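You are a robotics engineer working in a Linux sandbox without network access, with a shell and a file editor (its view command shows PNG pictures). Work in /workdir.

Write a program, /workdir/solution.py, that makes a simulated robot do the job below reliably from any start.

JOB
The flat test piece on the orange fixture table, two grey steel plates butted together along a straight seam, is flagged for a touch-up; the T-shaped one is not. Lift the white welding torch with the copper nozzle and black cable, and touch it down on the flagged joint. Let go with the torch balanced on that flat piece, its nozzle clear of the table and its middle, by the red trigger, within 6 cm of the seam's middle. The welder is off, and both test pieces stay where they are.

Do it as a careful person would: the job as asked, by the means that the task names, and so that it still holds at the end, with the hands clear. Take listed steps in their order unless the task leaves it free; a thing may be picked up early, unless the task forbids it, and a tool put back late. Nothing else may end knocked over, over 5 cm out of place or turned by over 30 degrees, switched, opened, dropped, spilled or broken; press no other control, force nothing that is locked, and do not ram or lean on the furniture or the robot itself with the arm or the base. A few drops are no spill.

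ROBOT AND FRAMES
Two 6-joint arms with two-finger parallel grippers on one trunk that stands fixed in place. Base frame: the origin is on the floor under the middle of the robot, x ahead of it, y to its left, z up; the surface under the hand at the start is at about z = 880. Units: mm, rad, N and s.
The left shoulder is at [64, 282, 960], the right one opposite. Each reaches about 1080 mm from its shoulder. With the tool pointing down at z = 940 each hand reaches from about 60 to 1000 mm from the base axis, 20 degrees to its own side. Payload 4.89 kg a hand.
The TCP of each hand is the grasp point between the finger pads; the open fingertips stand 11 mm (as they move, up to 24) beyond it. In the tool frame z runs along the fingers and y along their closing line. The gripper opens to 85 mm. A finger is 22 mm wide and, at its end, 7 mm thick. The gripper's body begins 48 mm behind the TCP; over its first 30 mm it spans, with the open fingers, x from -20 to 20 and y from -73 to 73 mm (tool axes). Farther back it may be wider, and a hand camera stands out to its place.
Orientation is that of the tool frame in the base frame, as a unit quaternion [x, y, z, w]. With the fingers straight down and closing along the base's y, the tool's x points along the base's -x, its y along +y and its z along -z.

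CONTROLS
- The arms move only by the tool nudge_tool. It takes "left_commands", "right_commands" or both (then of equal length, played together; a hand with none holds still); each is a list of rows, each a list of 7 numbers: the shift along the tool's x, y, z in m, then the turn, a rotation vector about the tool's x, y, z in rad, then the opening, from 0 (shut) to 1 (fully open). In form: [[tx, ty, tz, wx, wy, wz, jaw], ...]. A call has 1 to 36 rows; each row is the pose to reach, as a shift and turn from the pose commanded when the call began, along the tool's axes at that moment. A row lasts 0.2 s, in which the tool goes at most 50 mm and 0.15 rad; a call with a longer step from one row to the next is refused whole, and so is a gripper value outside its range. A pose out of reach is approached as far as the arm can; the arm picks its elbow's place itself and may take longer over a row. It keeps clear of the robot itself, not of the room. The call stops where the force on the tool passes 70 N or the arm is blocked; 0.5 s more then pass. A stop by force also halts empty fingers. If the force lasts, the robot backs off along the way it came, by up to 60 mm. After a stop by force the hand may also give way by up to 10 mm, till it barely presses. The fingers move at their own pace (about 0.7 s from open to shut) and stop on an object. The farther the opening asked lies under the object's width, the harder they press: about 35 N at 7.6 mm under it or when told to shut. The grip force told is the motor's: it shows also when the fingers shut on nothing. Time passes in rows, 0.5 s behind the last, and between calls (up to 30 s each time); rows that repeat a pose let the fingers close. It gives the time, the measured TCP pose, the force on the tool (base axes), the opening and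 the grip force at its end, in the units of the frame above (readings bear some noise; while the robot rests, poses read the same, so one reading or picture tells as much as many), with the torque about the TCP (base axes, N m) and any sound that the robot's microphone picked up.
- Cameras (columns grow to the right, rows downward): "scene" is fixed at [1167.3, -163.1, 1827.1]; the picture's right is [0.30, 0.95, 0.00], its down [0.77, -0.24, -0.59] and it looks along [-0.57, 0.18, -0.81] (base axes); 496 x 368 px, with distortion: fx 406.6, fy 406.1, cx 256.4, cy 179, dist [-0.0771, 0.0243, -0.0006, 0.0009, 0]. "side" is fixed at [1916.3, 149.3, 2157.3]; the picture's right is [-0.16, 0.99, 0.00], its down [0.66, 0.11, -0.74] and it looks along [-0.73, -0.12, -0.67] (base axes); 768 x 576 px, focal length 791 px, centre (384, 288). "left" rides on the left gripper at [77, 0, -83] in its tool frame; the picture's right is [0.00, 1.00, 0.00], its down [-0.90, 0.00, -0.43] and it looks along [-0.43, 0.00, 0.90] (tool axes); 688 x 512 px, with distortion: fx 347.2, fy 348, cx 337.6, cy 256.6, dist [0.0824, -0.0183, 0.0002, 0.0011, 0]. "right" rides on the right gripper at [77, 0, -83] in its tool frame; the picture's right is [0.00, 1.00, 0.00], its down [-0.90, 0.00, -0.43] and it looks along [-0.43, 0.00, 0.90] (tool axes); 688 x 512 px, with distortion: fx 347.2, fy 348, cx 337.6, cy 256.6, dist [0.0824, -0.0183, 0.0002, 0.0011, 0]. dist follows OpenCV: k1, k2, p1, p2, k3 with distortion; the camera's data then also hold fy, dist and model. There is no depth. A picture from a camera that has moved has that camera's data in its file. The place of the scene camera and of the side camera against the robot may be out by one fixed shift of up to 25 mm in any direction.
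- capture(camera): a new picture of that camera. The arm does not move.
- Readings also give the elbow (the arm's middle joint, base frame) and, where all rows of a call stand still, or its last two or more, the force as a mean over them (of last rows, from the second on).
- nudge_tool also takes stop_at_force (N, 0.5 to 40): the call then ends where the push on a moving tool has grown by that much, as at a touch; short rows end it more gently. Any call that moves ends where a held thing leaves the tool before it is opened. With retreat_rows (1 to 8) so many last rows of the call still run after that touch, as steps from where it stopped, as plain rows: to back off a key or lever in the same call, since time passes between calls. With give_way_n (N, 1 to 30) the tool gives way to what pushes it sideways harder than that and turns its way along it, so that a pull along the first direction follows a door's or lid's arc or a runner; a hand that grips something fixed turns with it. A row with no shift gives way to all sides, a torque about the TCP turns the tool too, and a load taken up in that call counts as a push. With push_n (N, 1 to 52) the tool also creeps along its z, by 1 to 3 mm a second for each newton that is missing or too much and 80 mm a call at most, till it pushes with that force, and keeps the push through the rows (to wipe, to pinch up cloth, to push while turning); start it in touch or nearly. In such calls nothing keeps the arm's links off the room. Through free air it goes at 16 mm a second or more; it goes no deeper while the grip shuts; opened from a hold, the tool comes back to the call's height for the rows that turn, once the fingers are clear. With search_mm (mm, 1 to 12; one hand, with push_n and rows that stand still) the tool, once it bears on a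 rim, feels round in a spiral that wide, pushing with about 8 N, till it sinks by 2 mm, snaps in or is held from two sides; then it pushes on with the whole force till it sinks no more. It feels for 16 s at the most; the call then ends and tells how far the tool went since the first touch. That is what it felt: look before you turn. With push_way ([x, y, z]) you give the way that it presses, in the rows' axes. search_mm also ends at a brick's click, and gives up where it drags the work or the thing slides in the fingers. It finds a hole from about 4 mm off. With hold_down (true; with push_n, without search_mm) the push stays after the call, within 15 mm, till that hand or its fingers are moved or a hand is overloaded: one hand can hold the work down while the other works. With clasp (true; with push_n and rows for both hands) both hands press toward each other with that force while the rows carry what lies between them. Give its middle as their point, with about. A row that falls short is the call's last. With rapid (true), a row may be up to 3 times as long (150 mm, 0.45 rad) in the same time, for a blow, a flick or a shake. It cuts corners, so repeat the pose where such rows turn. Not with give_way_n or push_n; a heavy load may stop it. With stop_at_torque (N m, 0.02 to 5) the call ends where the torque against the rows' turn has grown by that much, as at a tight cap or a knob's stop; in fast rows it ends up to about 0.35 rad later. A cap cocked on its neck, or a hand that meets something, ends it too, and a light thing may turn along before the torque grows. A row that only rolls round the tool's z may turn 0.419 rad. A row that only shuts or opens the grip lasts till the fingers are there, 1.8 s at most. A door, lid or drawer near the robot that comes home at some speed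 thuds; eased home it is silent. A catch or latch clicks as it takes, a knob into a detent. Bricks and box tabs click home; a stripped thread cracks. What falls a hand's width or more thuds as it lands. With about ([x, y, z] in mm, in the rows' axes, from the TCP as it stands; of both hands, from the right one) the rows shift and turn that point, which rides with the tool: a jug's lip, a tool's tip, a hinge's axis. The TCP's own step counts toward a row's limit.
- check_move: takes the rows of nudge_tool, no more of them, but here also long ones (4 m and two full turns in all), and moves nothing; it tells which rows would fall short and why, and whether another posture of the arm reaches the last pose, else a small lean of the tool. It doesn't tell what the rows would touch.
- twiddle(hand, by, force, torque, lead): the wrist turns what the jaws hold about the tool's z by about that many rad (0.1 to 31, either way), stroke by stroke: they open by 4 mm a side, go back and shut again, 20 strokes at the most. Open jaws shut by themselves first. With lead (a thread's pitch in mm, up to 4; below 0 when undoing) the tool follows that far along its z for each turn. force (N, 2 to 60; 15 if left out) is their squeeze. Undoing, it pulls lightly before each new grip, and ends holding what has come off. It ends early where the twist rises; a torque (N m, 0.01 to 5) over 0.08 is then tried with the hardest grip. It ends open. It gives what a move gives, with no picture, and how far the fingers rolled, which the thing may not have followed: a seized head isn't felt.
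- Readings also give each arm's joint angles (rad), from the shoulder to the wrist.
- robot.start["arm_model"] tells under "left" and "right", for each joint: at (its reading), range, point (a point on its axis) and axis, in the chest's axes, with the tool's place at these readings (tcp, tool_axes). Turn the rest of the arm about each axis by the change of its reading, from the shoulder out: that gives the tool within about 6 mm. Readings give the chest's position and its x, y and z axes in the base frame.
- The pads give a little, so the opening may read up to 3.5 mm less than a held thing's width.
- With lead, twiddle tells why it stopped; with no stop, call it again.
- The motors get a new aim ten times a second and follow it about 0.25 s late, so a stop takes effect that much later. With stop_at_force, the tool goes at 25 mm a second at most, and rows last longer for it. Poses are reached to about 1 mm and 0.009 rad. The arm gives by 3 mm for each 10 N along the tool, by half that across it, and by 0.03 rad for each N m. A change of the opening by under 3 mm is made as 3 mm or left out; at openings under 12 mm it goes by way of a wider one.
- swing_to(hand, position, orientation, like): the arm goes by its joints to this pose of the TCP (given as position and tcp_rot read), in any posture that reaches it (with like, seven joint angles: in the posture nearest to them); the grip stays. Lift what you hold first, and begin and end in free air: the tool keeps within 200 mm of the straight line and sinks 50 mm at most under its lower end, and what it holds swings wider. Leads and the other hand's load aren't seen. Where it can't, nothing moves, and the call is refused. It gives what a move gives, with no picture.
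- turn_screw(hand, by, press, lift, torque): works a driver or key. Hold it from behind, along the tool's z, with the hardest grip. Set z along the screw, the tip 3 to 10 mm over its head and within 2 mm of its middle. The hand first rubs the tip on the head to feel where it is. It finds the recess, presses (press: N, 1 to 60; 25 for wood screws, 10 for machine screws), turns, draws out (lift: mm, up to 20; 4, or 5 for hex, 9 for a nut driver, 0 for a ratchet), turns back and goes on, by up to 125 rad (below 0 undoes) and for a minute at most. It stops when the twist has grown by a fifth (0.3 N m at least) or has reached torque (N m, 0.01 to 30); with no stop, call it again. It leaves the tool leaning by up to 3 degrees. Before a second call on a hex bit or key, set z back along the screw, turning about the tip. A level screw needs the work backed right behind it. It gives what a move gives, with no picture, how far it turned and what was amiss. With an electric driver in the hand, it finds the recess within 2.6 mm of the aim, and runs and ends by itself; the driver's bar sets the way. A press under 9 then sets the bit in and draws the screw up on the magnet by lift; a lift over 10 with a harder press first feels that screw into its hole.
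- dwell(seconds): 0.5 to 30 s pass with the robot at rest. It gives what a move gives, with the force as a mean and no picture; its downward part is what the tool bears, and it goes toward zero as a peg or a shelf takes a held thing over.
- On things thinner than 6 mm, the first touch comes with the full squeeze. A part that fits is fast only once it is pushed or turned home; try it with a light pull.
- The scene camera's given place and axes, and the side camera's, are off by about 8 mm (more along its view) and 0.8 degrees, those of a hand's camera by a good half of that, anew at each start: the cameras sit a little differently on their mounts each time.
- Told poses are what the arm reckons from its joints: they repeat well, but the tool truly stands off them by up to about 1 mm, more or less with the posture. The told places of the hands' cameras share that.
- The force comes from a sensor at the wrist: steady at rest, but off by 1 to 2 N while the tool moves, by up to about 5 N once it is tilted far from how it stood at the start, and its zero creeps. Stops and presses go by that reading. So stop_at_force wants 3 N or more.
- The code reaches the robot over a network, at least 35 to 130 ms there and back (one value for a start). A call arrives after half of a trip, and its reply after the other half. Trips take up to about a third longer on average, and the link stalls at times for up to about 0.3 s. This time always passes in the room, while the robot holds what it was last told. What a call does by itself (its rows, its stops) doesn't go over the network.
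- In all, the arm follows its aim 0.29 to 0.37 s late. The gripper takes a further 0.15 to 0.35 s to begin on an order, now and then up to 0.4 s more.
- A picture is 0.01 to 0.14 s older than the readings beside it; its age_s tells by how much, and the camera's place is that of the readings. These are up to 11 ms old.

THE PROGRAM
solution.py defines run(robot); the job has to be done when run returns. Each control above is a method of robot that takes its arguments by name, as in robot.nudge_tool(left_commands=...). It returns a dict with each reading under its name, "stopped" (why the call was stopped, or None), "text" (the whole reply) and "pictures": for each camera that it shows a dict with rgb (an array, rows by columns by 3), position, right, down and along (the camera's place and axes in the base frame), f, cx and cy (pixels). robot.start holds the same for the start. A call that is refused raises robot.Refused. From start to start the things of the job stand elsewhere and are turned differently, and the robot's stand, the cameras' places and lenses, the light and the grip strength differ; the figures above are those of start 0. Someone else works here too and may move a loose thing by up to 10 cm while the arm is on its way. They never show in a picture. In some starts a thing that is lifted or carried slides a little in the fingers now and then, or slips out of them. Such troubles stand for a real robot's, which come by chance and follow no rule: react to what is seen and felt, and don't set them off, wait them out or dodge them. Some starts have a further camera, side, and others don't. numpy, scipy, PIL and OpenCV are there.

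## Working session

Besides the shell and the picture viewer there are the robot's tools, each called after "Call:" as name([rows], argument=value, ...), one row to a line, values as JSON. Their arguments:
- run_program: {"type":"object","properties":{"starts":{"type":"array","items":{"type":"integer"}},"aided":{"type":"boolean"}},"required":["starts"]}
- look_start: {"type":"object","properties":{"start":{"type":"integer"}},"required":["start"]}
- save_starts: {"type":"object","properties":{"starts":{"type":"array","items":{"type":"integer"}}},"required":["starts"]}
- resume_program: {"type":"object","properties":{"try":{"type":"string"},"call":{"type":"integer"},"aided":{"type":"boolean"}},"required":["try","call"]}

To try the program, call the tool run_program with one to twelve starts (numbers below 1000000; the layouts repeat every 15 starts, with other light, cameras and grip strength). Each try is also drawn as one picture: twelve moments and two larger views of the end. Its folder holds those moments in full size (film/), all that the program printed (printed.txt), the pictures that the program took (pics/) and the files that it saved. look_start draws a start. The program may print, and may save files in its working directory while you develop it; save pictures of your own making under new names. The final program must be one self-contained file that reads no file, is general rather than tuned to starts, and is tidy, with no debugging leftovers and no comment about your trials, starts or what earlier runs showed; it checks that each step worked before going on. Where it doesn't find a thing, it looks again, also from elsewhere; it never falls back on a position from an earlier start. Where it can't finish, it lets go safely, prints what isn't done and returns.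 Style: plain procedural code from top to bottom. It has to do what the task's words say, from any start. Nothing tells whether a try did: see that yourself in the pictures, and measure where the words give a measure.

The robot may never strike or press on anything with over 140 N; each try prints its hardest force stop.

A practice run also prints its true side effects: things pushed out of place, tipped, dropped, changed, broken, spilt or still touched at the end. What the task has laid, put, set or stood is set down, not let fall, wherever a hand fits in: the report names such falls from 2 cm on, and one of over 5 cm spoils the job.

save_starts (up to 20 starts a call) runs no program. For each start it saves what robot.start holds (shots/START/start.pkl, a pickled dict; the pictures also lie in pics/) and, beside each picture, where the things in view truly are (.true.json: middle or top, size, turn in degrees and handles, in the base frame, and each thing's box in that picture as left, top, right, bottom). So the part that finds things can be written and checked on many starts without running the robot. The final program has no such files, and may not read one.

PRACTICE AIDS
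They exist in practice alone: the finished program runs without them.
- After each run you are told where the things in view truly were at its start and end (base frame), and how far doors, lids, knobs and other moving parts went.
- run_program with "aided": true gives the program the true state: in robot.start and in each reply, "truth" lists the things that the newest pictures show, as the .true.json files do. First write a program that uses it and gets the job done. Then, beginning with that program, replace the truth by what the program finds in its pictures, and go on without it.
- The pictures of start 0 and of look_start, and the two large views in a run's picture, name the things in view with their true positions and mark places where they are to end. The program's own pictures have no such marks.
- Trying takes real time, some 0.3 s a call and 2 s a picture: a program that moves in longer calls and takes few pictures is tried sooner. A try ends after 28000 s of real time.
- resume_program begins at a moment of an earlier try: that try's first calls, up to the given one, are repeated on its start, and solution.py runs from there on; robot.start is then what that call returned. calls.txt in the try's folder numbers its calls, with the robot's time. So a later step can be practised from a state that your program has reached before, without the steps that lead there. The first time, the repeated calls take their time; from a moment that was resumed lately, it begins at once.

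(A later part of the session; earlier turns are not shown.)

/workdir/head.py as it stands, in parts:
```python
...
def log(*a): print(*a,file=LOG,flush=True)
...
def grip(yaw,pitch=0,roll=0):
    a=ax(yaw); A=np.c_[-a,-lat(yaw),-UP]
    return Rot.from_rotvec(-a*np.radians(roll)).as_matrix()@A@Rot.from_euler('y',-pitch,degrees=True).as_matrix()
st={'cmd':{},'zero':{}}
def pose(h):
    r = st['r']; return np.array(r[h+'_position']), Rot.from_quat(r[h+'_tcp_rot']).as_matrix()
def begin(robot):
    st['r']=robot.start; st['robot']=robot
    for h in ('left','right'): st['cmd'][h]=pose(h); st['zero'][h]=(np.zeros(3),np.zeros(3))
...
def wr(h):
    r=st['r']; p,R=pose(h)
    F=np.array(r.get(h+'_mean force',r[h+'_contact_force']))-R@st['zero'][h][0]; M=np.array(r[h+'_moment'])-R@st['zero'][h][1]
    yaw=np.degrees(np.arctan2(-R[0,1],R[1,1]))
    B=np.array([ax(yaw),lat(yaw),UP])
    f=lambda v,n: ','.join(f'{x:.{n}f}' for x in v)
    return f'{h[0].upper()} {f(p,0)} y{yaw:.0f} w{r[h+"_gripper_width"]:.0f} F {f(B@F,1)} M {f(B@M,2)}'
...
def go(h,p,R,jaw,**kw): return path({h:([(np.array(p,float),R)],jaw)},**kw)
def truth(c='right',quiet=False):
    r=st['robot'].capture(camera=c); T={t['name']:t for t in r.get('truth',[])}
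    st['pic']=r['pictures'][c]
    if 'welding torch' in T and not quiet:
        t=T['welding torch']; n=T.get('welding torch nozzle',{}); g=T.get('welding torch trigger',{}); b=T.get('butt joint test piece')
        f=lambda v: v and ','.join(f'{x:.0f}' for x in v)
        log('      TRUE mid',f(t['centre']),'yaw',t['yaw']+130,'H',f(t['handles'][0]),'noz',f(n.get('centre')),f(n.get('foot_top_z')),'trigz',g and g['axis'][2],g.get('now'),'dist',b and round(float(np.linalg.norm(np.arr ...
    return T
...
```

View /workdir/pics/b.png

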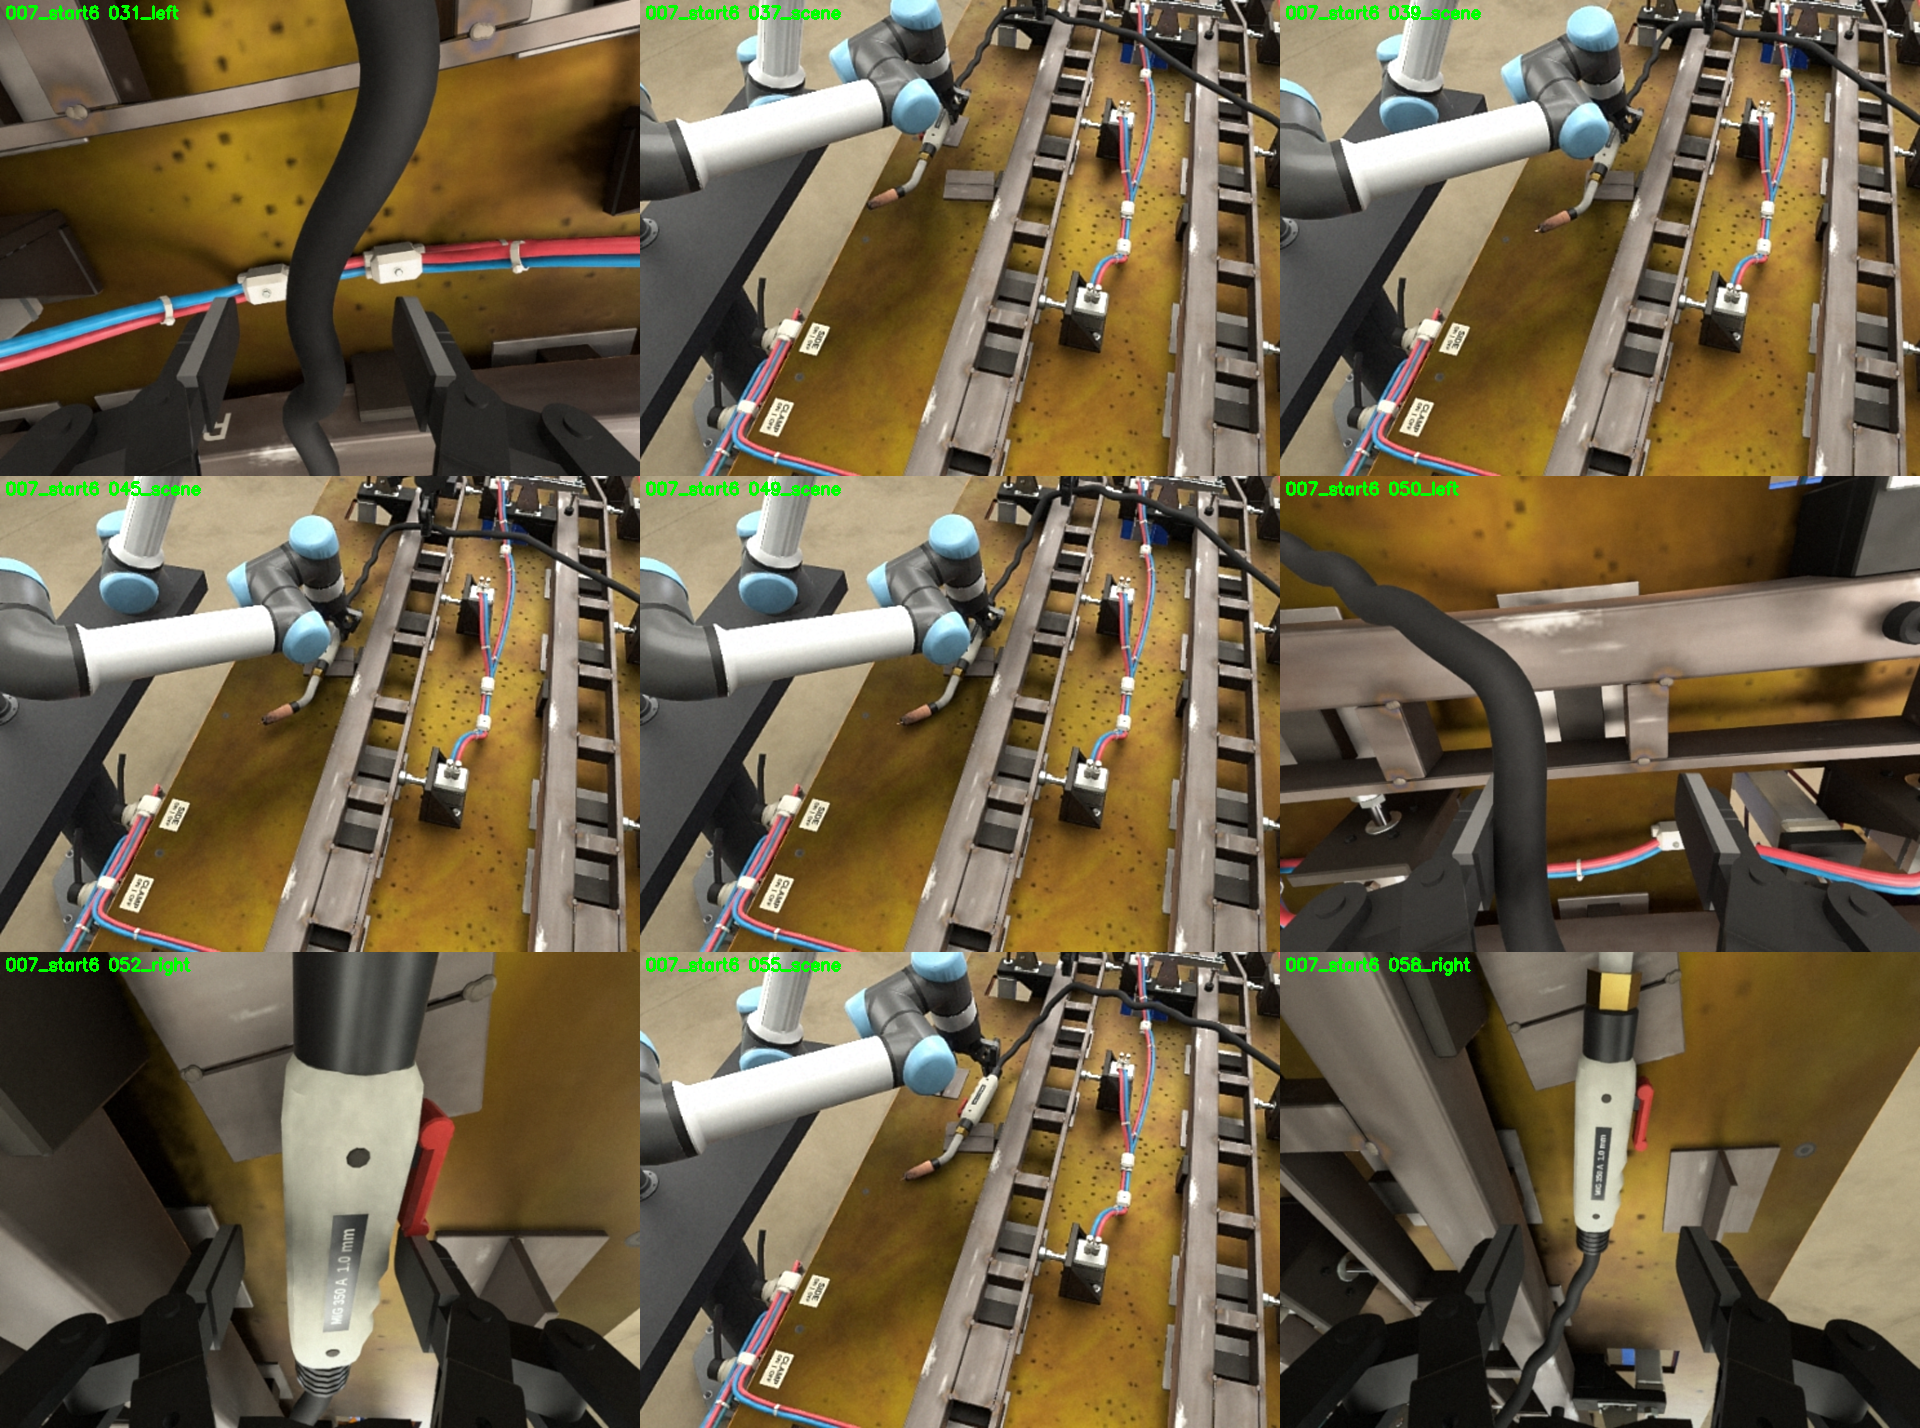

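```bash
cd /workdir && ls && cat head.py && echo ------- && sed -n "$(($(wc -l < head.py)+1)),\$p" solution.py
```

```text
head.py
kin.py
lib.py
log.txt
mos.py
pics
runs
shots
solution.py
start0
tab.py
import numpy as np, pickle, cv2
from scipy.spatial.transform import Rotation as Rot
LOG=open('log.txt','w')
def log(*a): print(*a,file=LOG,flush=True)
def ax(yaw): return np.array([np.cos(np.radians(yaw)),np.sin(np.radians(yaw)),0])
def lat(yaw): return np.array([np.sin(np.radians(yaw)),-np.cos(np.radians(yaw)),0])
UP=np.array([0,0,1.])
def grip(yaw,pitch=0,roll=0):
    a=ax(yaw); A=np.c_[-a,-lat(yaw),-UP]
    return Rot.from_rotvec(-a*np.radians(roll)).as_matrix()@A@Rot.from_euler('y',-pitch,degrees=True).as_matrix()
st={'cmd':{},'zero':{}}
def pose(h):
    r = st['r']; return np.array(r[h+'_position']), Rot.from_quat(r[h+'_tcp_rot']).as_matrix()
def begin(robot):
    st['r']=robot.start; st['robot']=robot
    for h in ('left','right'): st['cmd'][h]=pose(h); st['zero'][h]=(np.zeros(3),np.zeros(3))
def tare(h):
    r=st['robot'].dwell(seconds=0.5); st['r']=r; R=pose(h)[1]
    st['zero'][h]=(R.T@np.array(r[h+'_contact_force']),R.T@np.array(r[h+'_moment']))
def wr(h):
    r=st['r']; p,R=pose(h)
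    F=np.array(r.get(h+'_mean force',r[h+'_contact_force']))-R@st['zero'][h][0]; M=np.array(r[h+'_moment'])-R@st['zero'][h][1]
    yaw=np.degrees(np.arctan2(-R[0,1],R[1,1]))
    B=np.array([ax(yaw),lat(yaw),UP])
    f=lambda v,n: ','.join(f'{x:.{n}f}' for x in v)
    return f'{h[0].upper()} {f(p,0)} y{yaw:.0f} w{r[h+"_gripper_width"]:.0f} F {f(B@F,1)} M {f(B@M,2)}'
def path(ways,step=20,turn=0.06,hold=3,tag='',**kw):
    """ways: {hand:([(p,R),...],jaw)}"""
    n=len(next(iter(ways.values()))[0]); rows={h:[] for h in ways}
    cur={h:st['cmd'][h] for h in ways}
    for i in range(n):
        k=1
        for h,(w,j) in ways.items():
            k=max(k,np.linalg.norm(w[i][0]-cur[h][0])/step,Rot.from_matrix(cur[h][1].T@w[i][1]).magnitude()/turn)
        k=int(np.ceil(k-1e-6))
        for h,(w,j) in ways.items():
            p0,R0=st['cmd'][h]; pa,Ra=cur[h]; rv=Rot.from_matrix(Ra.T@w[i][1]).as_rotvec()
            for u in np.arange(1,k+1)/k:
                rows[h].append((pa+(w[i][0]-pa)*u,Ra@Rot.from_rotvec(rv*u).as_matrix(),j))
            cur[h]=(np.array(w[i][0],float),w[i][1])
    for h in ways: rows[h]+=[rows[h][-1]]*hold
    N=len(rows[h])
    for a in range(0,N,36):
        cmds={}
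        for h in ways:
            p0,R0=st['cmd'][h]
            cmds[h+'_commands']=[[float(v) for v in [*(R0.T@(p-p0)/1000),*Rot.from_matrix(R0.T@R).as_rotvec(),j]] for p,R,j in rows[h][a:a+36]]
        r=st['r']=st['robot'].nudge_tool(**cmds,**kw)
        for h in ways: st['cmd'][h]=pose(h) if r['stopped'] else rows[h][a:a+36][-1][:2]
        if r['stopped']: break
    if tag or r['stopped']: log(f'{tag:7s} t{r["time_s"]:.0f}',' | '.join(wr(h) for h in (('right','left') if st.get('both') else ways)),(r['stopped'] or '')[:70])
    return r
def go(h,p,R,jaw,**kw): return path({h:([(np.array(p,float),R)],jaw)},**kw)
def truth(c='right',quiet=False):
    r=st['robot'].capture(camera=c); T={t['name']:t for t in r.get('truth',[])}
    st['pic']=r['pictures'][c]
    if 'welding torch' in T and not quiet:
        t=T['welding torch']; n=T.get('welding torch nozzle',{}); g=T.get('welding torch trigger',{}); b=T.get('butt joint test piece')
        f=lambda v: v and ','.join(f'{x:.0f}' for x in v)
        log('      TRUE mid',f(t['centre']),'yaw',t['yaw']+130,'H',f(t['handles'][0]),'noz',f(n.get('centre')),f(n.get('foot_top_z')),'trigz',g and g['axis'][2],g.get('now'),'dist',b and round(float(np.linalg.norm(np.array(t['centre'])-b['centre']-[0,0,7]))))
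    return T
def project(c,P):
    d=np.asarray(P,float)-c['position']
    z=d@c['along']; x=d@c['right']/z; y=d@c['down']/z
    k1,k2,p1,p2,k3=c.get('dist',np.zeros(5))
    r2=x*x+y*y; g=1+r2*(k1+r2*(k2+r2*k3))
    u=x*g+2*p1*x*y+p2*(r2+2*x*x); v=y*g+p1*(r2+2*y*y)+2*p2*x*y
    ok=(z>0)&(r2<2.2)
    return np.where(ok,u*c['f']+c['cx'],-1),np.where(ok,v*c.get('fy',c['f'])+c['cy'],-1)
def stage1(robot):
    begin(robot)
    T={t['name']:t for t in robot.start['truth']}
    h=np.array(T['welding torch']['handles'][0]); pc=np.array(T['butt joint test piece']['centre'])
    off=h-[913,-85,896]
    P=15 if h[0]<940 else 25
    path({'left':([(np.array([600,560,1200.]),grip(0))],1),'right':([(np.array([700,-150,1120.]),grip(80,P))],1)},step=45,turn=.14,hold=0)
    go('right',h+[-20,0,100],grip(80,P),.8,step=45,hold=0)
    go('right',h+[0,0,50],grip(80,P),.8,step=45,hold=0)
    go('right',h+[0,0,9],grip(80,P),.8); tare('right'); tare('left')
    go('right',h+[0,0,9],grip(80,P),0,hold=5,tag='shut')
    go('right',h+[0,0,60],grip(80,P),0,tag='lift')
    go('right',h+[-20,0,135],grip(72,P),0,tag='lift')
    for p,y in [((840,-60,1035),55),((740,0,1035),40),((600,90,1030),30),((450,170,1010),28),((450,170,965),28)]:
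        go('right',off+p,grip(y,P),0,tag='carry')
    return off,pc,P
def flat(c,X,Y,z):
    u,v=project(c,np.dstack([X,Y,np.zeros(X.shape)+z]))
    im=cv2.remap(c['rgb'],u.astype('f4'),v.astype('f4'),cv2.INTER_LINEAR)
    h,w=c['rgb'].shape[:2]
    return im,(u>=0)&(u<w-1)&(v>=0)&(v<h-1)
def trace(pics,xs,ys,zs):
    X,Y=np.meshgrid(xs,ys,indexing='ij'); vol=[]
    for z in zs:
        tot=0
        for c in pics:
            im,ok=flat(c,X,Y,z); im=im.astype('f4')
            v=np.log(im.max(2)+12); sat=(im.max(2)-im.min(2))/(im.max(2)+12)
            v=v+1.5*sat
            inner=cv2.blur(v,(7,1)); side=cv2.blur(v,(3,1))
            e=np.minimum(np.roll(side,7,1),np.roll(side,-7,1))-inner
            tot=tot+np.tanh(e)*ok+0.5*np.clip(0.15-cv2.blur(sat,(7,1)),-0.3,0)*ok
        vol.append(tot)
    vol=np.stack(vol,2)
    from scipy.ndimage import maximum_filter
    acc=[vol[0]]
    for i in range(1,len(xs)): acc.append(vol[i]+np.maximum(maximum_filter(acc[-1],(5,1)),maximum_filter(acc[-1],(5,3))-0.15))
    j,k=np.unravel_index(acc[-1].argmax(),acc[-1].shape); out=[]
    for i in range(len(xs)-1,-1,-1):
        out.append((xs[i],ys[j],zs[k],vol[i,j,k]))
        if i:
            j0,k0=max(j-2,0),max(k-1,0); a=acc[i-1][j0:j+3,k0:k+2]-0.15*(np.arange(k0,min(k+2,len(zs)))!=k)
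            dj,dk=np.unravel_index(a.argmax(),a.shape); j,k=j0+dj,k0+dk
    return np.array(out[::-1])
def both(Ha,Ya,Ga,La,Hb,Yb,Gb,Lb,P,n=6,**kw):
    """G in torch frame (s,t,z)"""
    R=[];L=[]
    for u in np.arange(1,n+1)/n:
        H=Ha+(Hb-Ha)*u; Y=Ya+(Yb-Ya)*u; G=Ga+(Gb-Ga)*u
        R.append((H,grip(Y,P))); L.append((H+G[0]*ax(Y)+G[1]*lat(Y)+G[2]*UP,grip(La+(Lb-La)*u)))
    return path({'right':(R,0),'left':(L,0)},**kw)
-------
def run(robot):
    begin(robot); st['both']=1; P=15
    pc=np.array([590,234,884.])
    H=np.array([450,120,965.]); Y=28
    st['cmd']['right']=(H,grip(Y,P))
    G=np.array([855,185,1023.])
    go('left',G+[0,0,70],grip(-10),.7); go('left',G,grip(-10),.7); tare('left'); truth('left',1)
    go('left',G,grip(-10),0,hold=5,tag='grip')
    Gr=np.array([(G-H)@ax(Y),(G-H)@lat(Y),G[2]-H[2]])
    S=[(H,Y,Gr,-10)]
    Yf=87; Hf=pc+50*ax(Yf)-8*lat(Yf); Gf=np.array([343,114,64.])
    def to(H,Y,G,L,n,tag,**kw):
        both(*S[-1],H,Y,G,L,P,n=n,tag=tag,**kw); S.append((H,Y,G,L))
    to(H+[0,0,25],Y,Gr,-10,1,'up')
    Ho=Hf+[-70,30,0]; Ho[2]=990
    to((S[-1][0]+Ho)/2,58,(Gr+Gf)/2,-10,3,'half')
    to(Ho,Yf,Gf,-5,3,'over'); truth('scene')
    Hf[2]=980
    to(Hf.copy(),Yf,Gf,-5,1,'back'); truth('scene')
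    for z in (945,925,918,914):
        Hf[2]=z; to(Hf.copy(),Yf,Gf,-5,1,'down')
    truth('scene')
    p,R=st['cmd']['left']
    go('left',p,R,.7,hold=5,tag='Lopen'); go('left',p+[0,0,100],R,.7,tag='Lup'); truth('scene'); truth('left',1)
    p,R=st['cmd']['right']
    go('right',p,R,.7,hold=5,tag='Ropen'); truth(); go('right',p+[0,0,120],R,.7,tag='Rup'); truth('scene')
    robot.dwell(seconds=10); truth('right')
```

```bash
cd /workdir && cat tab.py lib.py kin.py mos.py; ls runs runs/*6* | head -80; cat shots/6/pics/000_scene.true.json | head -120
```

```text
import json,pickle,glob,sys
import numpy as np
for s in sorted(int(x.split('/')[1]) for x in glob.glob('shots/*')):
    d=pickle.load(open(f'shots/{s}/start.pkl','rb'))
    T={}
    for f in glob.glob(f'shots/{s}/pics/*.true.json'):
        for t in json.load(open(f))['things']: T[t['name']]=t
    print(s,list(d['pictures']), 'L',d['left_position'],'R',d['right_position'],'chest',d['chest position'], 'scene',d['pictures']['scene']['position'], d['pictures']['scene']['along'], d['pictures']['scene']['rgb'].shape,d['pictures']['left']['rgb'].shape, d['pictures']['left']['f'])
    for n in ['welding torch','welding torch nozzle','butt joint test piece','T-joint test piece','steel beam workpiece','toggle clamp arm']:
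        t=T.get(n)
        if t: print('    ',n,t['centre'],t.get('size'),t.get('yaw'),t.get('handles'),t.get('foot_top_z'))
        else: print('    ',n,None)
import numpy as np, cv2, json
def load(path):
    c=json.load(open(path+'.json')); c={k:(np.array(v) if isinstance(v,list) else v) for k,v in c.items()}
    c['rgb']=cv2.imread(path+'.png')[:,:,::-1].copy(); return c
def project(c,P):
    d=np.asarray(P,float)-c['position']
    z=d@c['along']; x=d@c['right']/z; y=d@c['down']/z
    k1,k2,p1,p2,k3=c.get('dist',np.zeros(5))
    r2=x*x+y*y; g=1+r2*(k1+r2*(k2+r2*k3))
    u=x*g+2*p1*x*y+p2*(r2+2*x*x); v=y*g+p1*(r2+2*y*y)+2*p2*x*y
    ok=(z>0)&(r2<2.2)
    return np.where(ok,u*c['f']+c['cx'],-1),np.where(ok,v*c.get('fy',c['f'])+c['cy'],-1)
def top(c,x0,x1,y0,y1,z,s=1.0):
    X,Y=np.meshgrid(np.arange(x0,x1,s),np.arange(y0,y1,s),indexing='ij')
    u,v=project(c,np.dstack([X,Y,np.full_like(X,z,dtype=float)]))
    return cv2.remap(c['rgb'],u.astype('f4'),v.astype('f4'),cv2.INTER_CUBIC)
def grid(im,x0,x1,y0,y1,s,step=20):
    im=im.copy()
    for x in range(int(np.ceil(x0/step))*step,int(x1),step):
        r=int((x-x0)/s); cv2.line(im,(0,r),(im.shape[1],r),(0,255,255),1); cv2.putText(im,str(x),(2,r-2),0,0.45,(255,255,255),1)
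    for y in range(int(np.ceil(y0/step))*step,int(y1),step):
        r=int((y-y0)/s); cv2.line(im,(r,0),(r,im.shape[0]),(0,255,255),1); cv2.putText(im,str(y),(r+2,12),0,0.45,(255,255,255),1)
    return im
import numpy as np, pickle
from scipy.spatial.transform import Rotation as Rot
from scipy.optimize import least_squares
M=pickle.load(open('/workdir/shots/0/start.pkl','rb'))['arm_model']
def fk(q,h='right',pts=False):
    m=M[h]; R=np.eye(3); t=np.array([0,0,960.]); out=[]
    for i in range(7):
        p=np.array(m['point'][i]); out.append(R@p+t)
        a=np.array(m['axis'][i])
        if not a.any(): continue
        r=Rot.from_rotvec(a/np.linalg.norm(a)*(q[i]-m['at'][i])).as_matrix()
        t=t+R@(p-r@p); R=R@r
    P=R@np.array(m['tcp'])+t; A=R@np.array(m['tool_axes']).T
    return (P,A,out) if pts else (P,A)
def ik(P,A,h='right',q0=None):
    m=M[h]; idx=[0,1,3,4,5,6]; q=np.array(m['at'] if q0 is None else q0)
    rg=np.array(m['range'])[idx]
    def f(x):
        q[idx]=x; p,a=fk(q,h); return np.r_[p-P,300*Rot.from_matrix(a@A.T).as_rotvec()]
    s=least_squares(f,np.clip(q[idx],rg[:,0]+1e-3,rg[:,1]-1e-3),bounds=(rg[:,0],rg[:,1])); q[idx]=s.x
    return q,np.linalg.norm(s.fun)
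def grip(yaw,pitch,roll=0):
    a=np.array([np.cos(np.radians(yaw)),np.sin(np.radians(yaw)),0]); z=np.array([0,0,-1.]); y=np.cross(z,a)
    A=np.c_[a,y,z]
    return Rot.from_rotvec(-a*np.radians(roll)).as_matrix()@A@Rot.from_euler('y',pitch,degrees=True).as_matrix()
if __name__=='__main__':
    print(grip(80,25,10).round(2))
    for P in [(913,-85,896),(963,-135,896),(913,-85,1000),(963,-135,1000),(1000,-50,896),(1000,-50,1000)]:
        print(P)
        for roll in (0,5,10,20):
            s=''
            for pitch in (0,15,25,35,45):
                q,e=ik(np.array(P,float),grip(80,pitch,roll)); s+=f'  p{pitch}: e={e:5.1f} elbow={q[3]:.2f} ez={fk(q,pts=True)[2][3][2]:.0f}'
            print('  roll',roll,s)
import cv2,numpy as np,sys,glob
out=sys.argv[1]; cols=int(sys.argv[2]); w=int(sys.argv[3]); fs=sys.argv[4:]
ims=[]
for f in fs:
    im=cv2.imread(f); im=cv2.resize(im,(w,int(w*0.745)),interpolation=cv2.INTER_AREA if im.shape[1]>w else cv2.INTER_CUBIC)
    p=f.split('/'); cv2.putText(im,(p[1] if len(p)>2 else '')+' '+p[-1][:-4],(5,18),0,0.55,(0,255,0),2); ims.append(im)
while len(ims)%cols: ims.append(ims[0]*0)
cv2.imwrite(out,np.vstack([np.hstack(ims[i:i+cols]) for i in range(0,len(ims),cols)]))
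runs:
002_start0
003_start0
004_start0
005_start0
005_start6
005_start9
006_start6
007_start6

runs/005_start6:
calls.txt
film
film.png
pics
printed.txt
solution.py

runs/006_start6:
calls.txt
film
film.png
log.txt
pics
printed.txt
solution.py

runs/007_start6:
calls.txt
film
film.png
log.txt
pics
printed.txt
solution.py
{"time_s": 0.0, "things": [{"name": "welding torch", "centre": [869.0, -214.0, 896.0], "size": [190.0, 33.0, 310.0], "yaw": -50.0, "tilt": 90, "foot_top_z": [880.0, 913.0], "handles": [[913.0, -135.0, 896.0]], "box": [330, 259, 381, 374]}, {"name": "butt joint test piece", "centre": [590.0, 234.0, 884.0], "size": [100.0, 80.0, 8.0], "yaw": -169.0, "tilt": 0, "foot_top_z": [880.0, 888.0], "box": [235, 131, 275, 156]}, {"name": "toggle clamp arm", "centre": [630.0, -435.0, 1013.0], "moves": "turns", "axis": [0.0, -1.0, 0.0], "pivot": [587.0, -435.0, 1020.0], "now": -0.1, "shut_open": [-3.0, 78.0], "box": [108, 368, 122, 373]}, {"name": "clamp piston rod", "centre": [540.0, -435.0, 968.0], "moves": "slides", "axis": [0.0, 0.0, -1.0], "now": -0.1, "shut_open": [-4.0, 50.0]}, {"name": "steel beam workpiece", "centre": [722.0, 215.0, 925.0], "size": [1830.0, 120.0, 50.0], "yaw": -90.0, "tilt": 0, "foot_top_z": [900.0, 950.0], "box": [202, -16, 362, 374]}, {"name": "T-joint test piece", "centre": [495.0, 390.0, 902.0], "size": [100.0, 80.0, 45.0], "yaw": -90.0, "tilt": 0, "foot_top_z": [880.0, 925.0], "box": [219, 78, 256, 114]}, {"name": "side pusher valve lever", "centre": [309.0, -151.0, 848.0], "handles": [[298.0, -110.0, 882.0]], "moves": "turns", "axis": [-1.0, 0.0, 0.0], "pivot": [325.0, -170.0, 832.0], "now": 50.0, "shut_open": [-50.0, 50.0], "box": [86, 222, 99, 270]}, {"name": "clamp valve lever", "centre": [309.0, -306.0, 848.0], "handles": [[298.0,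 -265.0, 882.0]], "moves": "turns", "axis": [-1.0, 0.0, 0.0], "pivot": [325.0, -325.0, 832.0], "now": 50.0, "shut_open": [-50.0, 50.0], "box": [50, 272, 67, 332]}, {"name": "side pusher pad", "centre": [807.0, -35.0, 930.0], "moves": "slides", "axis": [-1.0, 0.0, 0.0], "now": 1.0, "shut_open": [-22.0, 3.0], "box": [308, 227, 329, 239]}, {"name": "side pusher pad", "centre": [807.0, 425.0, 930.0], "moves": "slides", "axis": [-1.0, 0.0, 0.0], "now": 1.0, "shut_open": [-22.0, 3.0], "box": [341, 91, 357, 100]}, {"name": "welding torch nozzle", "centre": [834.0, -353.0, 896.0], "size": [23.0, 23.0, 56.0], "yaw": -50.0, "tilt": 90, "foot_top_z": [885.0, 908.0]}]}
```

View /workdir/runs/007_start6/film.png

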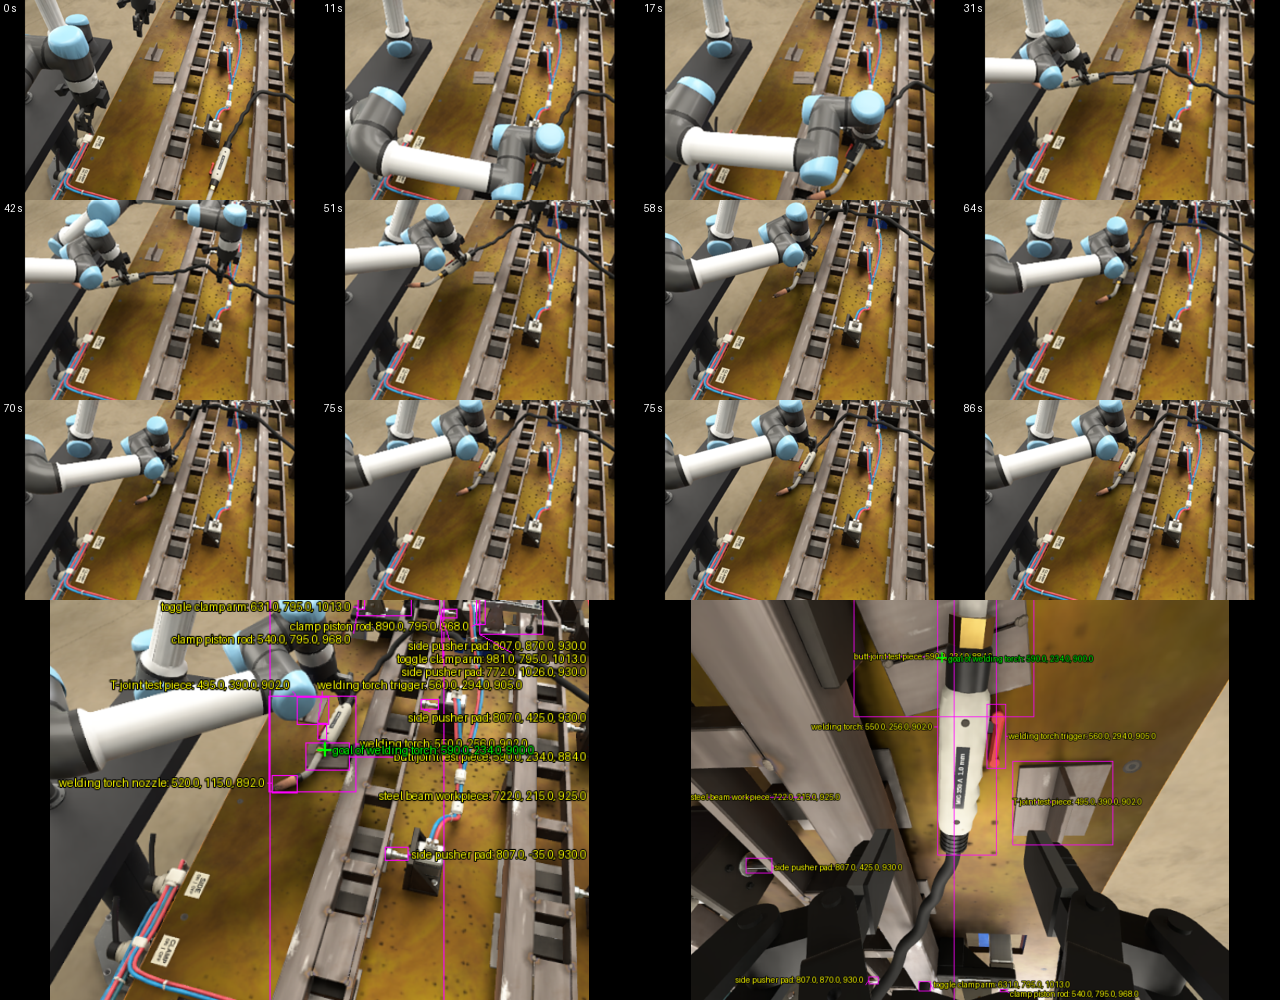

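```bash
cd /workdir && cat runs/007_start6/log.txt runs/007_start6/calls.txt; ls runs/007_start6/pics runs/007_start6/film; cat runs/006_start6/log.txt
```

```text
grip    t45 R 454,120,967 y27 w36 F 10.5,4.4,-11.5 M 0.33,0.07,-0.31 | L 854,185,1024 y-9 w16 F -2.2,1.0,0.1 M -0.04,-0.00,0.64 
up      t46 R 455,120,991 y27 w36 F 12.0,4.6,-11.3 M 0.34,0.08,-0.33 | L 854,186,1048 y-9 w16 F -2.0,1.5,-2.6 M -0.06,-0.02,0.62 
half    t51 R 483,218,991 y58 w36 F 7.3,1.3,-12.1 M -0.04,-0.06,0.18 | L 780,459,1053 y-9 w16 F 4.7,9.8,-0.3 M -0.05,-0.01,0.63 
over    t55 R 513,316,990 y88 w36 F 3.7,-2.0,-12.2 M -0.29,0.05,0.57 | L 648,649,1056 y-4 w16 F 9.2,7.7,0.2 M -0.04,0.14,0.70 
      TRUE mid 482,233,973 yaw 88.0 H 514,316,979 noz 464,91,958 944,971 trigz -0.15 -0.0 dist 136
back    t57 R 583,286,980 y88 w36 F 3.7,-1.9,-12.1 M -0.28,-0.06,0.56 | L 717,620,1046 y-4 w16 F 6.0,5.5,0.9 M -0.11,0.30,0.73 
      TRUE mid 552,204,963 yaw 88.0 H 585,287,969 noz 535,61,948 935,962 trigz -0.14 -0.0 dist 87
down    t59 R 584,286,946 y88 w36 F 3.4,-1.6,-12.3 M -0.24,0.02,0.59 | L 718,620,1012 y-4 w16 F 5.5,5.2,1.4 M -0.07,0.45,0.74 
down    t61 R 584,286,926 y88 w36 F 3.1,-1.9,-12.2 M -0.26,0.03,0.60 | L 718,620,992 y-4 w16 F 5.7,4.8,1.8 M -0.07,0.44,0.75 
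down    t62 R 584,286,922 y88 w36 F 3.8,-2.8,-6.7 M -0.26,-0.20,0.51 | L 717,620,985 y-4 w16 F 6.0,5.2,1.9 M -0.01,0.44,0.74 
down    t64 R 583,287,920 y88 w36 F 5.2,-3.0,-3.5 M -0.26,-0.25,0.50 | L 717,620,981 y-4 w16 F 5.7,5.0,1.4 M -0.03,0.53,0.72 
      TRUE mid 553,204,908 yaw 88.0 H 585,288,909 noz 537,61,902 888,917 trigz -0.13 -0.0 dist 51
Lopen   t67 R 585,285,918 y87 w36 F 3.3,-0.9,-5.2 M -0.30,-0.28,-0.03 | L 718,619,982 y-4 w60 F 3.9,3.1,1.5 M -0.01,0.02,0.04 
Lup     t70 R 589,288,929 y86 w36 F 14.8,7.1,10.9 M -0.06,0.56,-0.63 | L 716,615,1070 y-5 w61 F 2.5,22.4,-17.0 M 0.51,-0.03,0.12 
      TRUE mid 554,208,909 yaw 86.0 H 590,289,917 noz 530,67,891 877,905 trigz -0.14 -0.0 dist 48
Ropen   t72 R 591,292,938 y85 w60 F 6.2,3.3,-0.5 M 0.08,0.20,-0.18 | L 717,619,1075 y-5 w60 F 6.7,10.4,-8.3 M 0.28,-0.12,0.03 
      TRUE mid 551,229,911 yaw 83.0 H 589,309,925 noz 524,89,893 876,910 trigz 0.15 -0.0 dist 44
Rup     t75 R 580,278,1034 y85 w60 F -0.7,0.6,-1.2 M 0.11,0.14,-0.01 | L 716,622,1079 y-5 w59 F 0.4,0.1,-0.4 M 0.02,-0.03,-0.02 
      TRUE mid 550,256,902 yaw 82.0 H 591,335,909 noz 520,115,892 878,906 trigz 0.07 -0.0 dist 47
      TRUE mid 550,256,902 yaw 82.0 H 591,335,909 noz 520,115,892 878,906 trigz 0.07 -0.0 dist 47
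1 3.0 s nudge_tool
2 5.2 s nudge_tool
3 6.3 s nudge_tool
4 8.3 s nudge_tool
5 9.4 s dwell
6 10.6 s dwell
7 13.1 s nudge_tool
8 15.1 s nudge_tool
9 17.3 s nudge_tool
10 19.7 s nudge_tool
11 22.3 s nudge_tool
12 25.5 s nudge_tool
13 28.7 s nudge_tool
14 30.7 s nudge_tool
15 30.8 s capture
16 30.9 s capture
17 33.5 s nudge_tool
18 33.6 s capture
19 36.2 s nudge_tool
20 38.3 s nudge_tool
21 40.5 s nudge_tool
22 41.6 s dwell
23 41.7 s capture
24 44.8 s nudge_tool
25 46.5 s nudge_tool
26 51.1 s nudge_tool
27 55.1 s nudge_tool
28 55.2 s capture
29 57.4 s nudge_tool
30 57.5 s capture
31 59.3 s nudge_tool
32 60.9 s nudge_tool
33 62.5 s nudge_tool
34 64.0 s nudge_tool
35 64.2 s capture
36 67.2 s nudge_tool
37 69.6 s nudge_tool
38 69.8 s capture
39 69.9 s capture
40 72.5 s nudge_tool
41 72.6 s capture
42 75.2 s nudge_tool
43 75.3 s capture
44 86.0 s dwell
45 86.0 s capture
runs/007_start6/film:
00_0s.png
01_11s.png
02_17s.png
03_31s.png
04_42s.png
05_51s.png
06_58s.png
07_64s.png
08_70s.png
09_75s.png
10_75s.png
11_86s.png

runs/007_start6/pics:
031_left.json
031_left.png
037_scene.json
037_scene.png
039_scene.json
039_scene.png
045_scene.json
045_scene.png
049_scene.json
049_scene.png
050_left.json
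050_left.png
052_right.json
052_right.png
055_scene.json
055_scene.png
058_right.json
058_right.png
shut    t13 R 913,-135,906 y80 w37 F -0.0,-0.4,0.1 M 0.02,0.05,0.09 
lift    t15 R 914,-135,956 y80 w37 F 0.2,1.3,-12.5 M 0.20,0.01,-0.35 
lift    t17 R 893,-136,1030 y73 w37 F 0.5,0.6,-13.4 M 0.29,-0.21,-0.12 
carry   t20 R 840,-111,1034 y55 w37 F 0.7,0.2,-13.2 M 0.24,-0.28,0.11 
carry   t22 R 741,-49,1035 y40 w37 F 2.9,1.3,-13.2 M 0.18,-0.30,-0.08 
carry   t26 R 604,39,1030 y28 w37 F 11.2,5.6,-13.8 M 0.17,-0.21,-0.73 
carry   t29 R 454,120,1011 y27 w37 F 8.1,3.9,-12.2 M 0.25,0.14,-0.42 
carry   t31 R 453,120,966 y27 w36 F 7.8,3.3,-11.9 M 0.18,0.06,-0.38 
      TRUE mid 366,109,949 yaw 27.0 H 455,120,955 noz 233,56,931 917,945 trigz -0.17 -0.0 dist 263
      TRUE mid 366,109,949 yaw 27.0 H 455,120,955 noz 233,56,931 917,945 trigz -0.17 -0.0 dist 263
      TRUE mid 366,109,949 yaw 27.0 H 455,120,955 noz 233,56,931 917,945 trigz -0.17 -0.0 dist 263
      TRUE mid 366,109,949 yaw 27.0 H 455,120,955 noz 233,56,931 917,945 trigz -0.17 -0.0 dist 263
```

View /workdir/start0/pics/000_side.png

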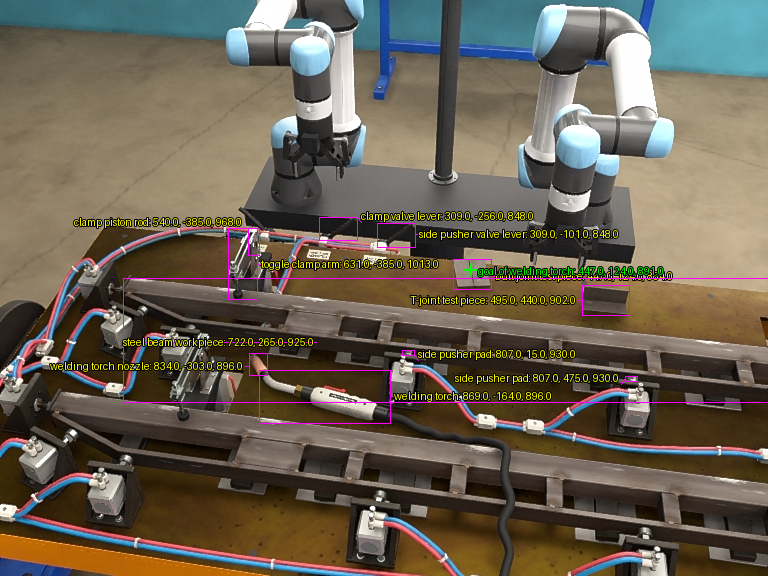

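```bash
cd /workdir && cat >> head.py <<'EOF'
def force(h):
    r=st['r']; return np.array(r.get(h+'_mean force',r[h+'_contact_force']))-pose(h)[1]@st['zero'][h][0]
def shed():
    p,R=st['cmd']['left']
    go('left',p,R,1,hold=5,tag='Lopen')
    for i in range(6):
        f=force('left')@R[:,1]
        if abs(f)<1.2: break
        p=p+R[:,1]*np.sign(f)*22
        go('left',p,R,1,tag='Lside')
    truth('left',1)
    for dz in (15,15,30,60):
        p=p+[0,0,dz]; go('left',p,R,1,tag='Lup')
        if np.linalg.norm(force('left'))>4: break
    truth('left',1)
EOF
cat head.py > solution.py; cat >> solution.py <<'EOF'
def run(robot):
    begin(robot); st['both']=1; P=15
    st['cmd']['right']=(st['cmd']['right'][0]-[0,0,2],grip(87,P))
    log(wr('right'),wr('left'), list(robot.start.keys()))
    truth('left',1)
    shed(); truth('scene')
    p,R=st['cmd']['right']
    go('right',p,R,.7,hold=5,tag='Ropen'); truth(); go('right',p+[0,0,120],R,.7,tag='Rup'); truth('scene')
    robot.dwell(seconds=10); truth('right')
EOF
```

```text
(no output)
```

Call:
resume_program(try="007_start6", call=34, aided=true)

```text
start 6: the program ran to its end; ended at 92 s after 15 calls; force stops 0; side effects: torch cable is still touched; picture: runs/008_start6/film.png
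truly, at the start (base frame, mm): welding torch middle [869.0, -214.0, 896.0], turned -50.0 degrees; butt joint test piece middle [590.0, 234.0, 884.0], turned -169.0 degrees; toggle clamp arm middle [630.0, -435.0, 1013.0], turned to -0.1 degrees (shut -3.0, open 78.0); clamp piston rod middle [540.0, -435.0, 968.0], slid to -0.1 (shut -4.0, open 50.0); steel beam workpiece middle [722.0, 215.0, 925.0], turned -90.0 degrees; T-joint test piece middle [495.0, 390.0, 902.0], turned -90.0 degrees; side pusher valve lever middle [309.0, -151.0, 848.0], turned to 50.0 degrees (shut -50.0, open 50.0); clamp valve lever middle [309.0, -306.0, 848.0], turned to 50.0 degrees (shut -50.0, open 50.0); side pusher pad middle [807.0, -35.0, 930.0], slid to 1.0 (shut -22.0, open 3.0); side pusher pad middle [807.0, 425.0, 930.0], slid to 1.0 (shut -22.0, open 3.0); welding torch nozzle middle [834.0, -353.0, 896.0], turned -50.0 degrees
truly, at the end (base frame, mm): welding torch middle [548.0, 211.0, 900.0], turned -51.0 degrees; butt joint test piece middle [590.0, 234.0, 884.0], turned -169.0 degrees; welding torch trigger middle [559.0, 249.0, 903.0], slid to -0.0 (shut 0.0, open 4.0); steel beam workpiece middle [722.0, 215.0, 925.0], turned -90.0 degrees; T-joint test piece middle [495.0, 390.0, 902.0], turned -90.0 degrees; toggle clamp arm middle [631.0, 795.0, 1013.0], turned to -0.1 degrees (shut -3.0, open 78.0); side pusher pad middle [807.0, 425.0, 930.0], slid to 1.0 (shut -22.0, open 3.0); welding torch nozzle middle [510.0, 72.0, 892.0], turned -51.0 degrees; clamp piston rod middle [540.0, 795.0, 968.0], slid to -0.1 (shut -4.0, open 50.0); clamp piston rod middle [890.0, 795.0, 968.0], slid to -0.1 (shut -4.0, open 50.0); side pusher pad middle [807.0, 870.0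, 930.0], slid to 1.0 (shut -22.0, open 3.0); toggle clamp arm middle [981.0, 795.0, 1013.0], turned to -0.1 degrees (shut -3.0, open 78.0); side pusher pad middle [807.0, -35.0, 930.0], slid to 1.0 (shut -22.0, open 3.0); side pusher pad middle [772.0, 1026.0, 930.0], slid to 0.8 (shut -22.0, open 3.0)
truly, parts that move: toggle clamp arm turns from -3 (shut) to 78 (open) degrees: -0.1 at the start, -0.1 to -0.1 on the way, -0.1 at the end; clamp piston rod slides from -4 (shut) to 50 (open) mm: -0.1 at the start, -0.1 to -0.1 on the way, -0.1 at the end; side pusher valve lever turns from -50 (shut) to 50 (open) degrees: 50 at the start, 50 to 50 on the way, 50 at the end; clamp valve lever turns from -50 (shut) to 50 (open) degrees: 50 at the start, 50 to 50 on the way, 50 at the end; side pusher pad slides from -22 (shut) to 3 (open) mm: 1 at the start, 0.8 to 1 on the way, 0.8 at the end; welding torch trigger slides from 0 (shut) to 4 (open) mm: -0 at the start, -0 to -0 on the way, -0 at the end; toggle clamp arm turns from -3 (shut) to 78 (open) degrees: -0.1 at the start, -0.1 to -0.1 on the way, -0.1 at the end; toggle clamp arm turns from -3 (shut) to 78 (open) degrees: -0.1 at the start, -0.1 to -0.1 on the way, -0.1 at the end
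```

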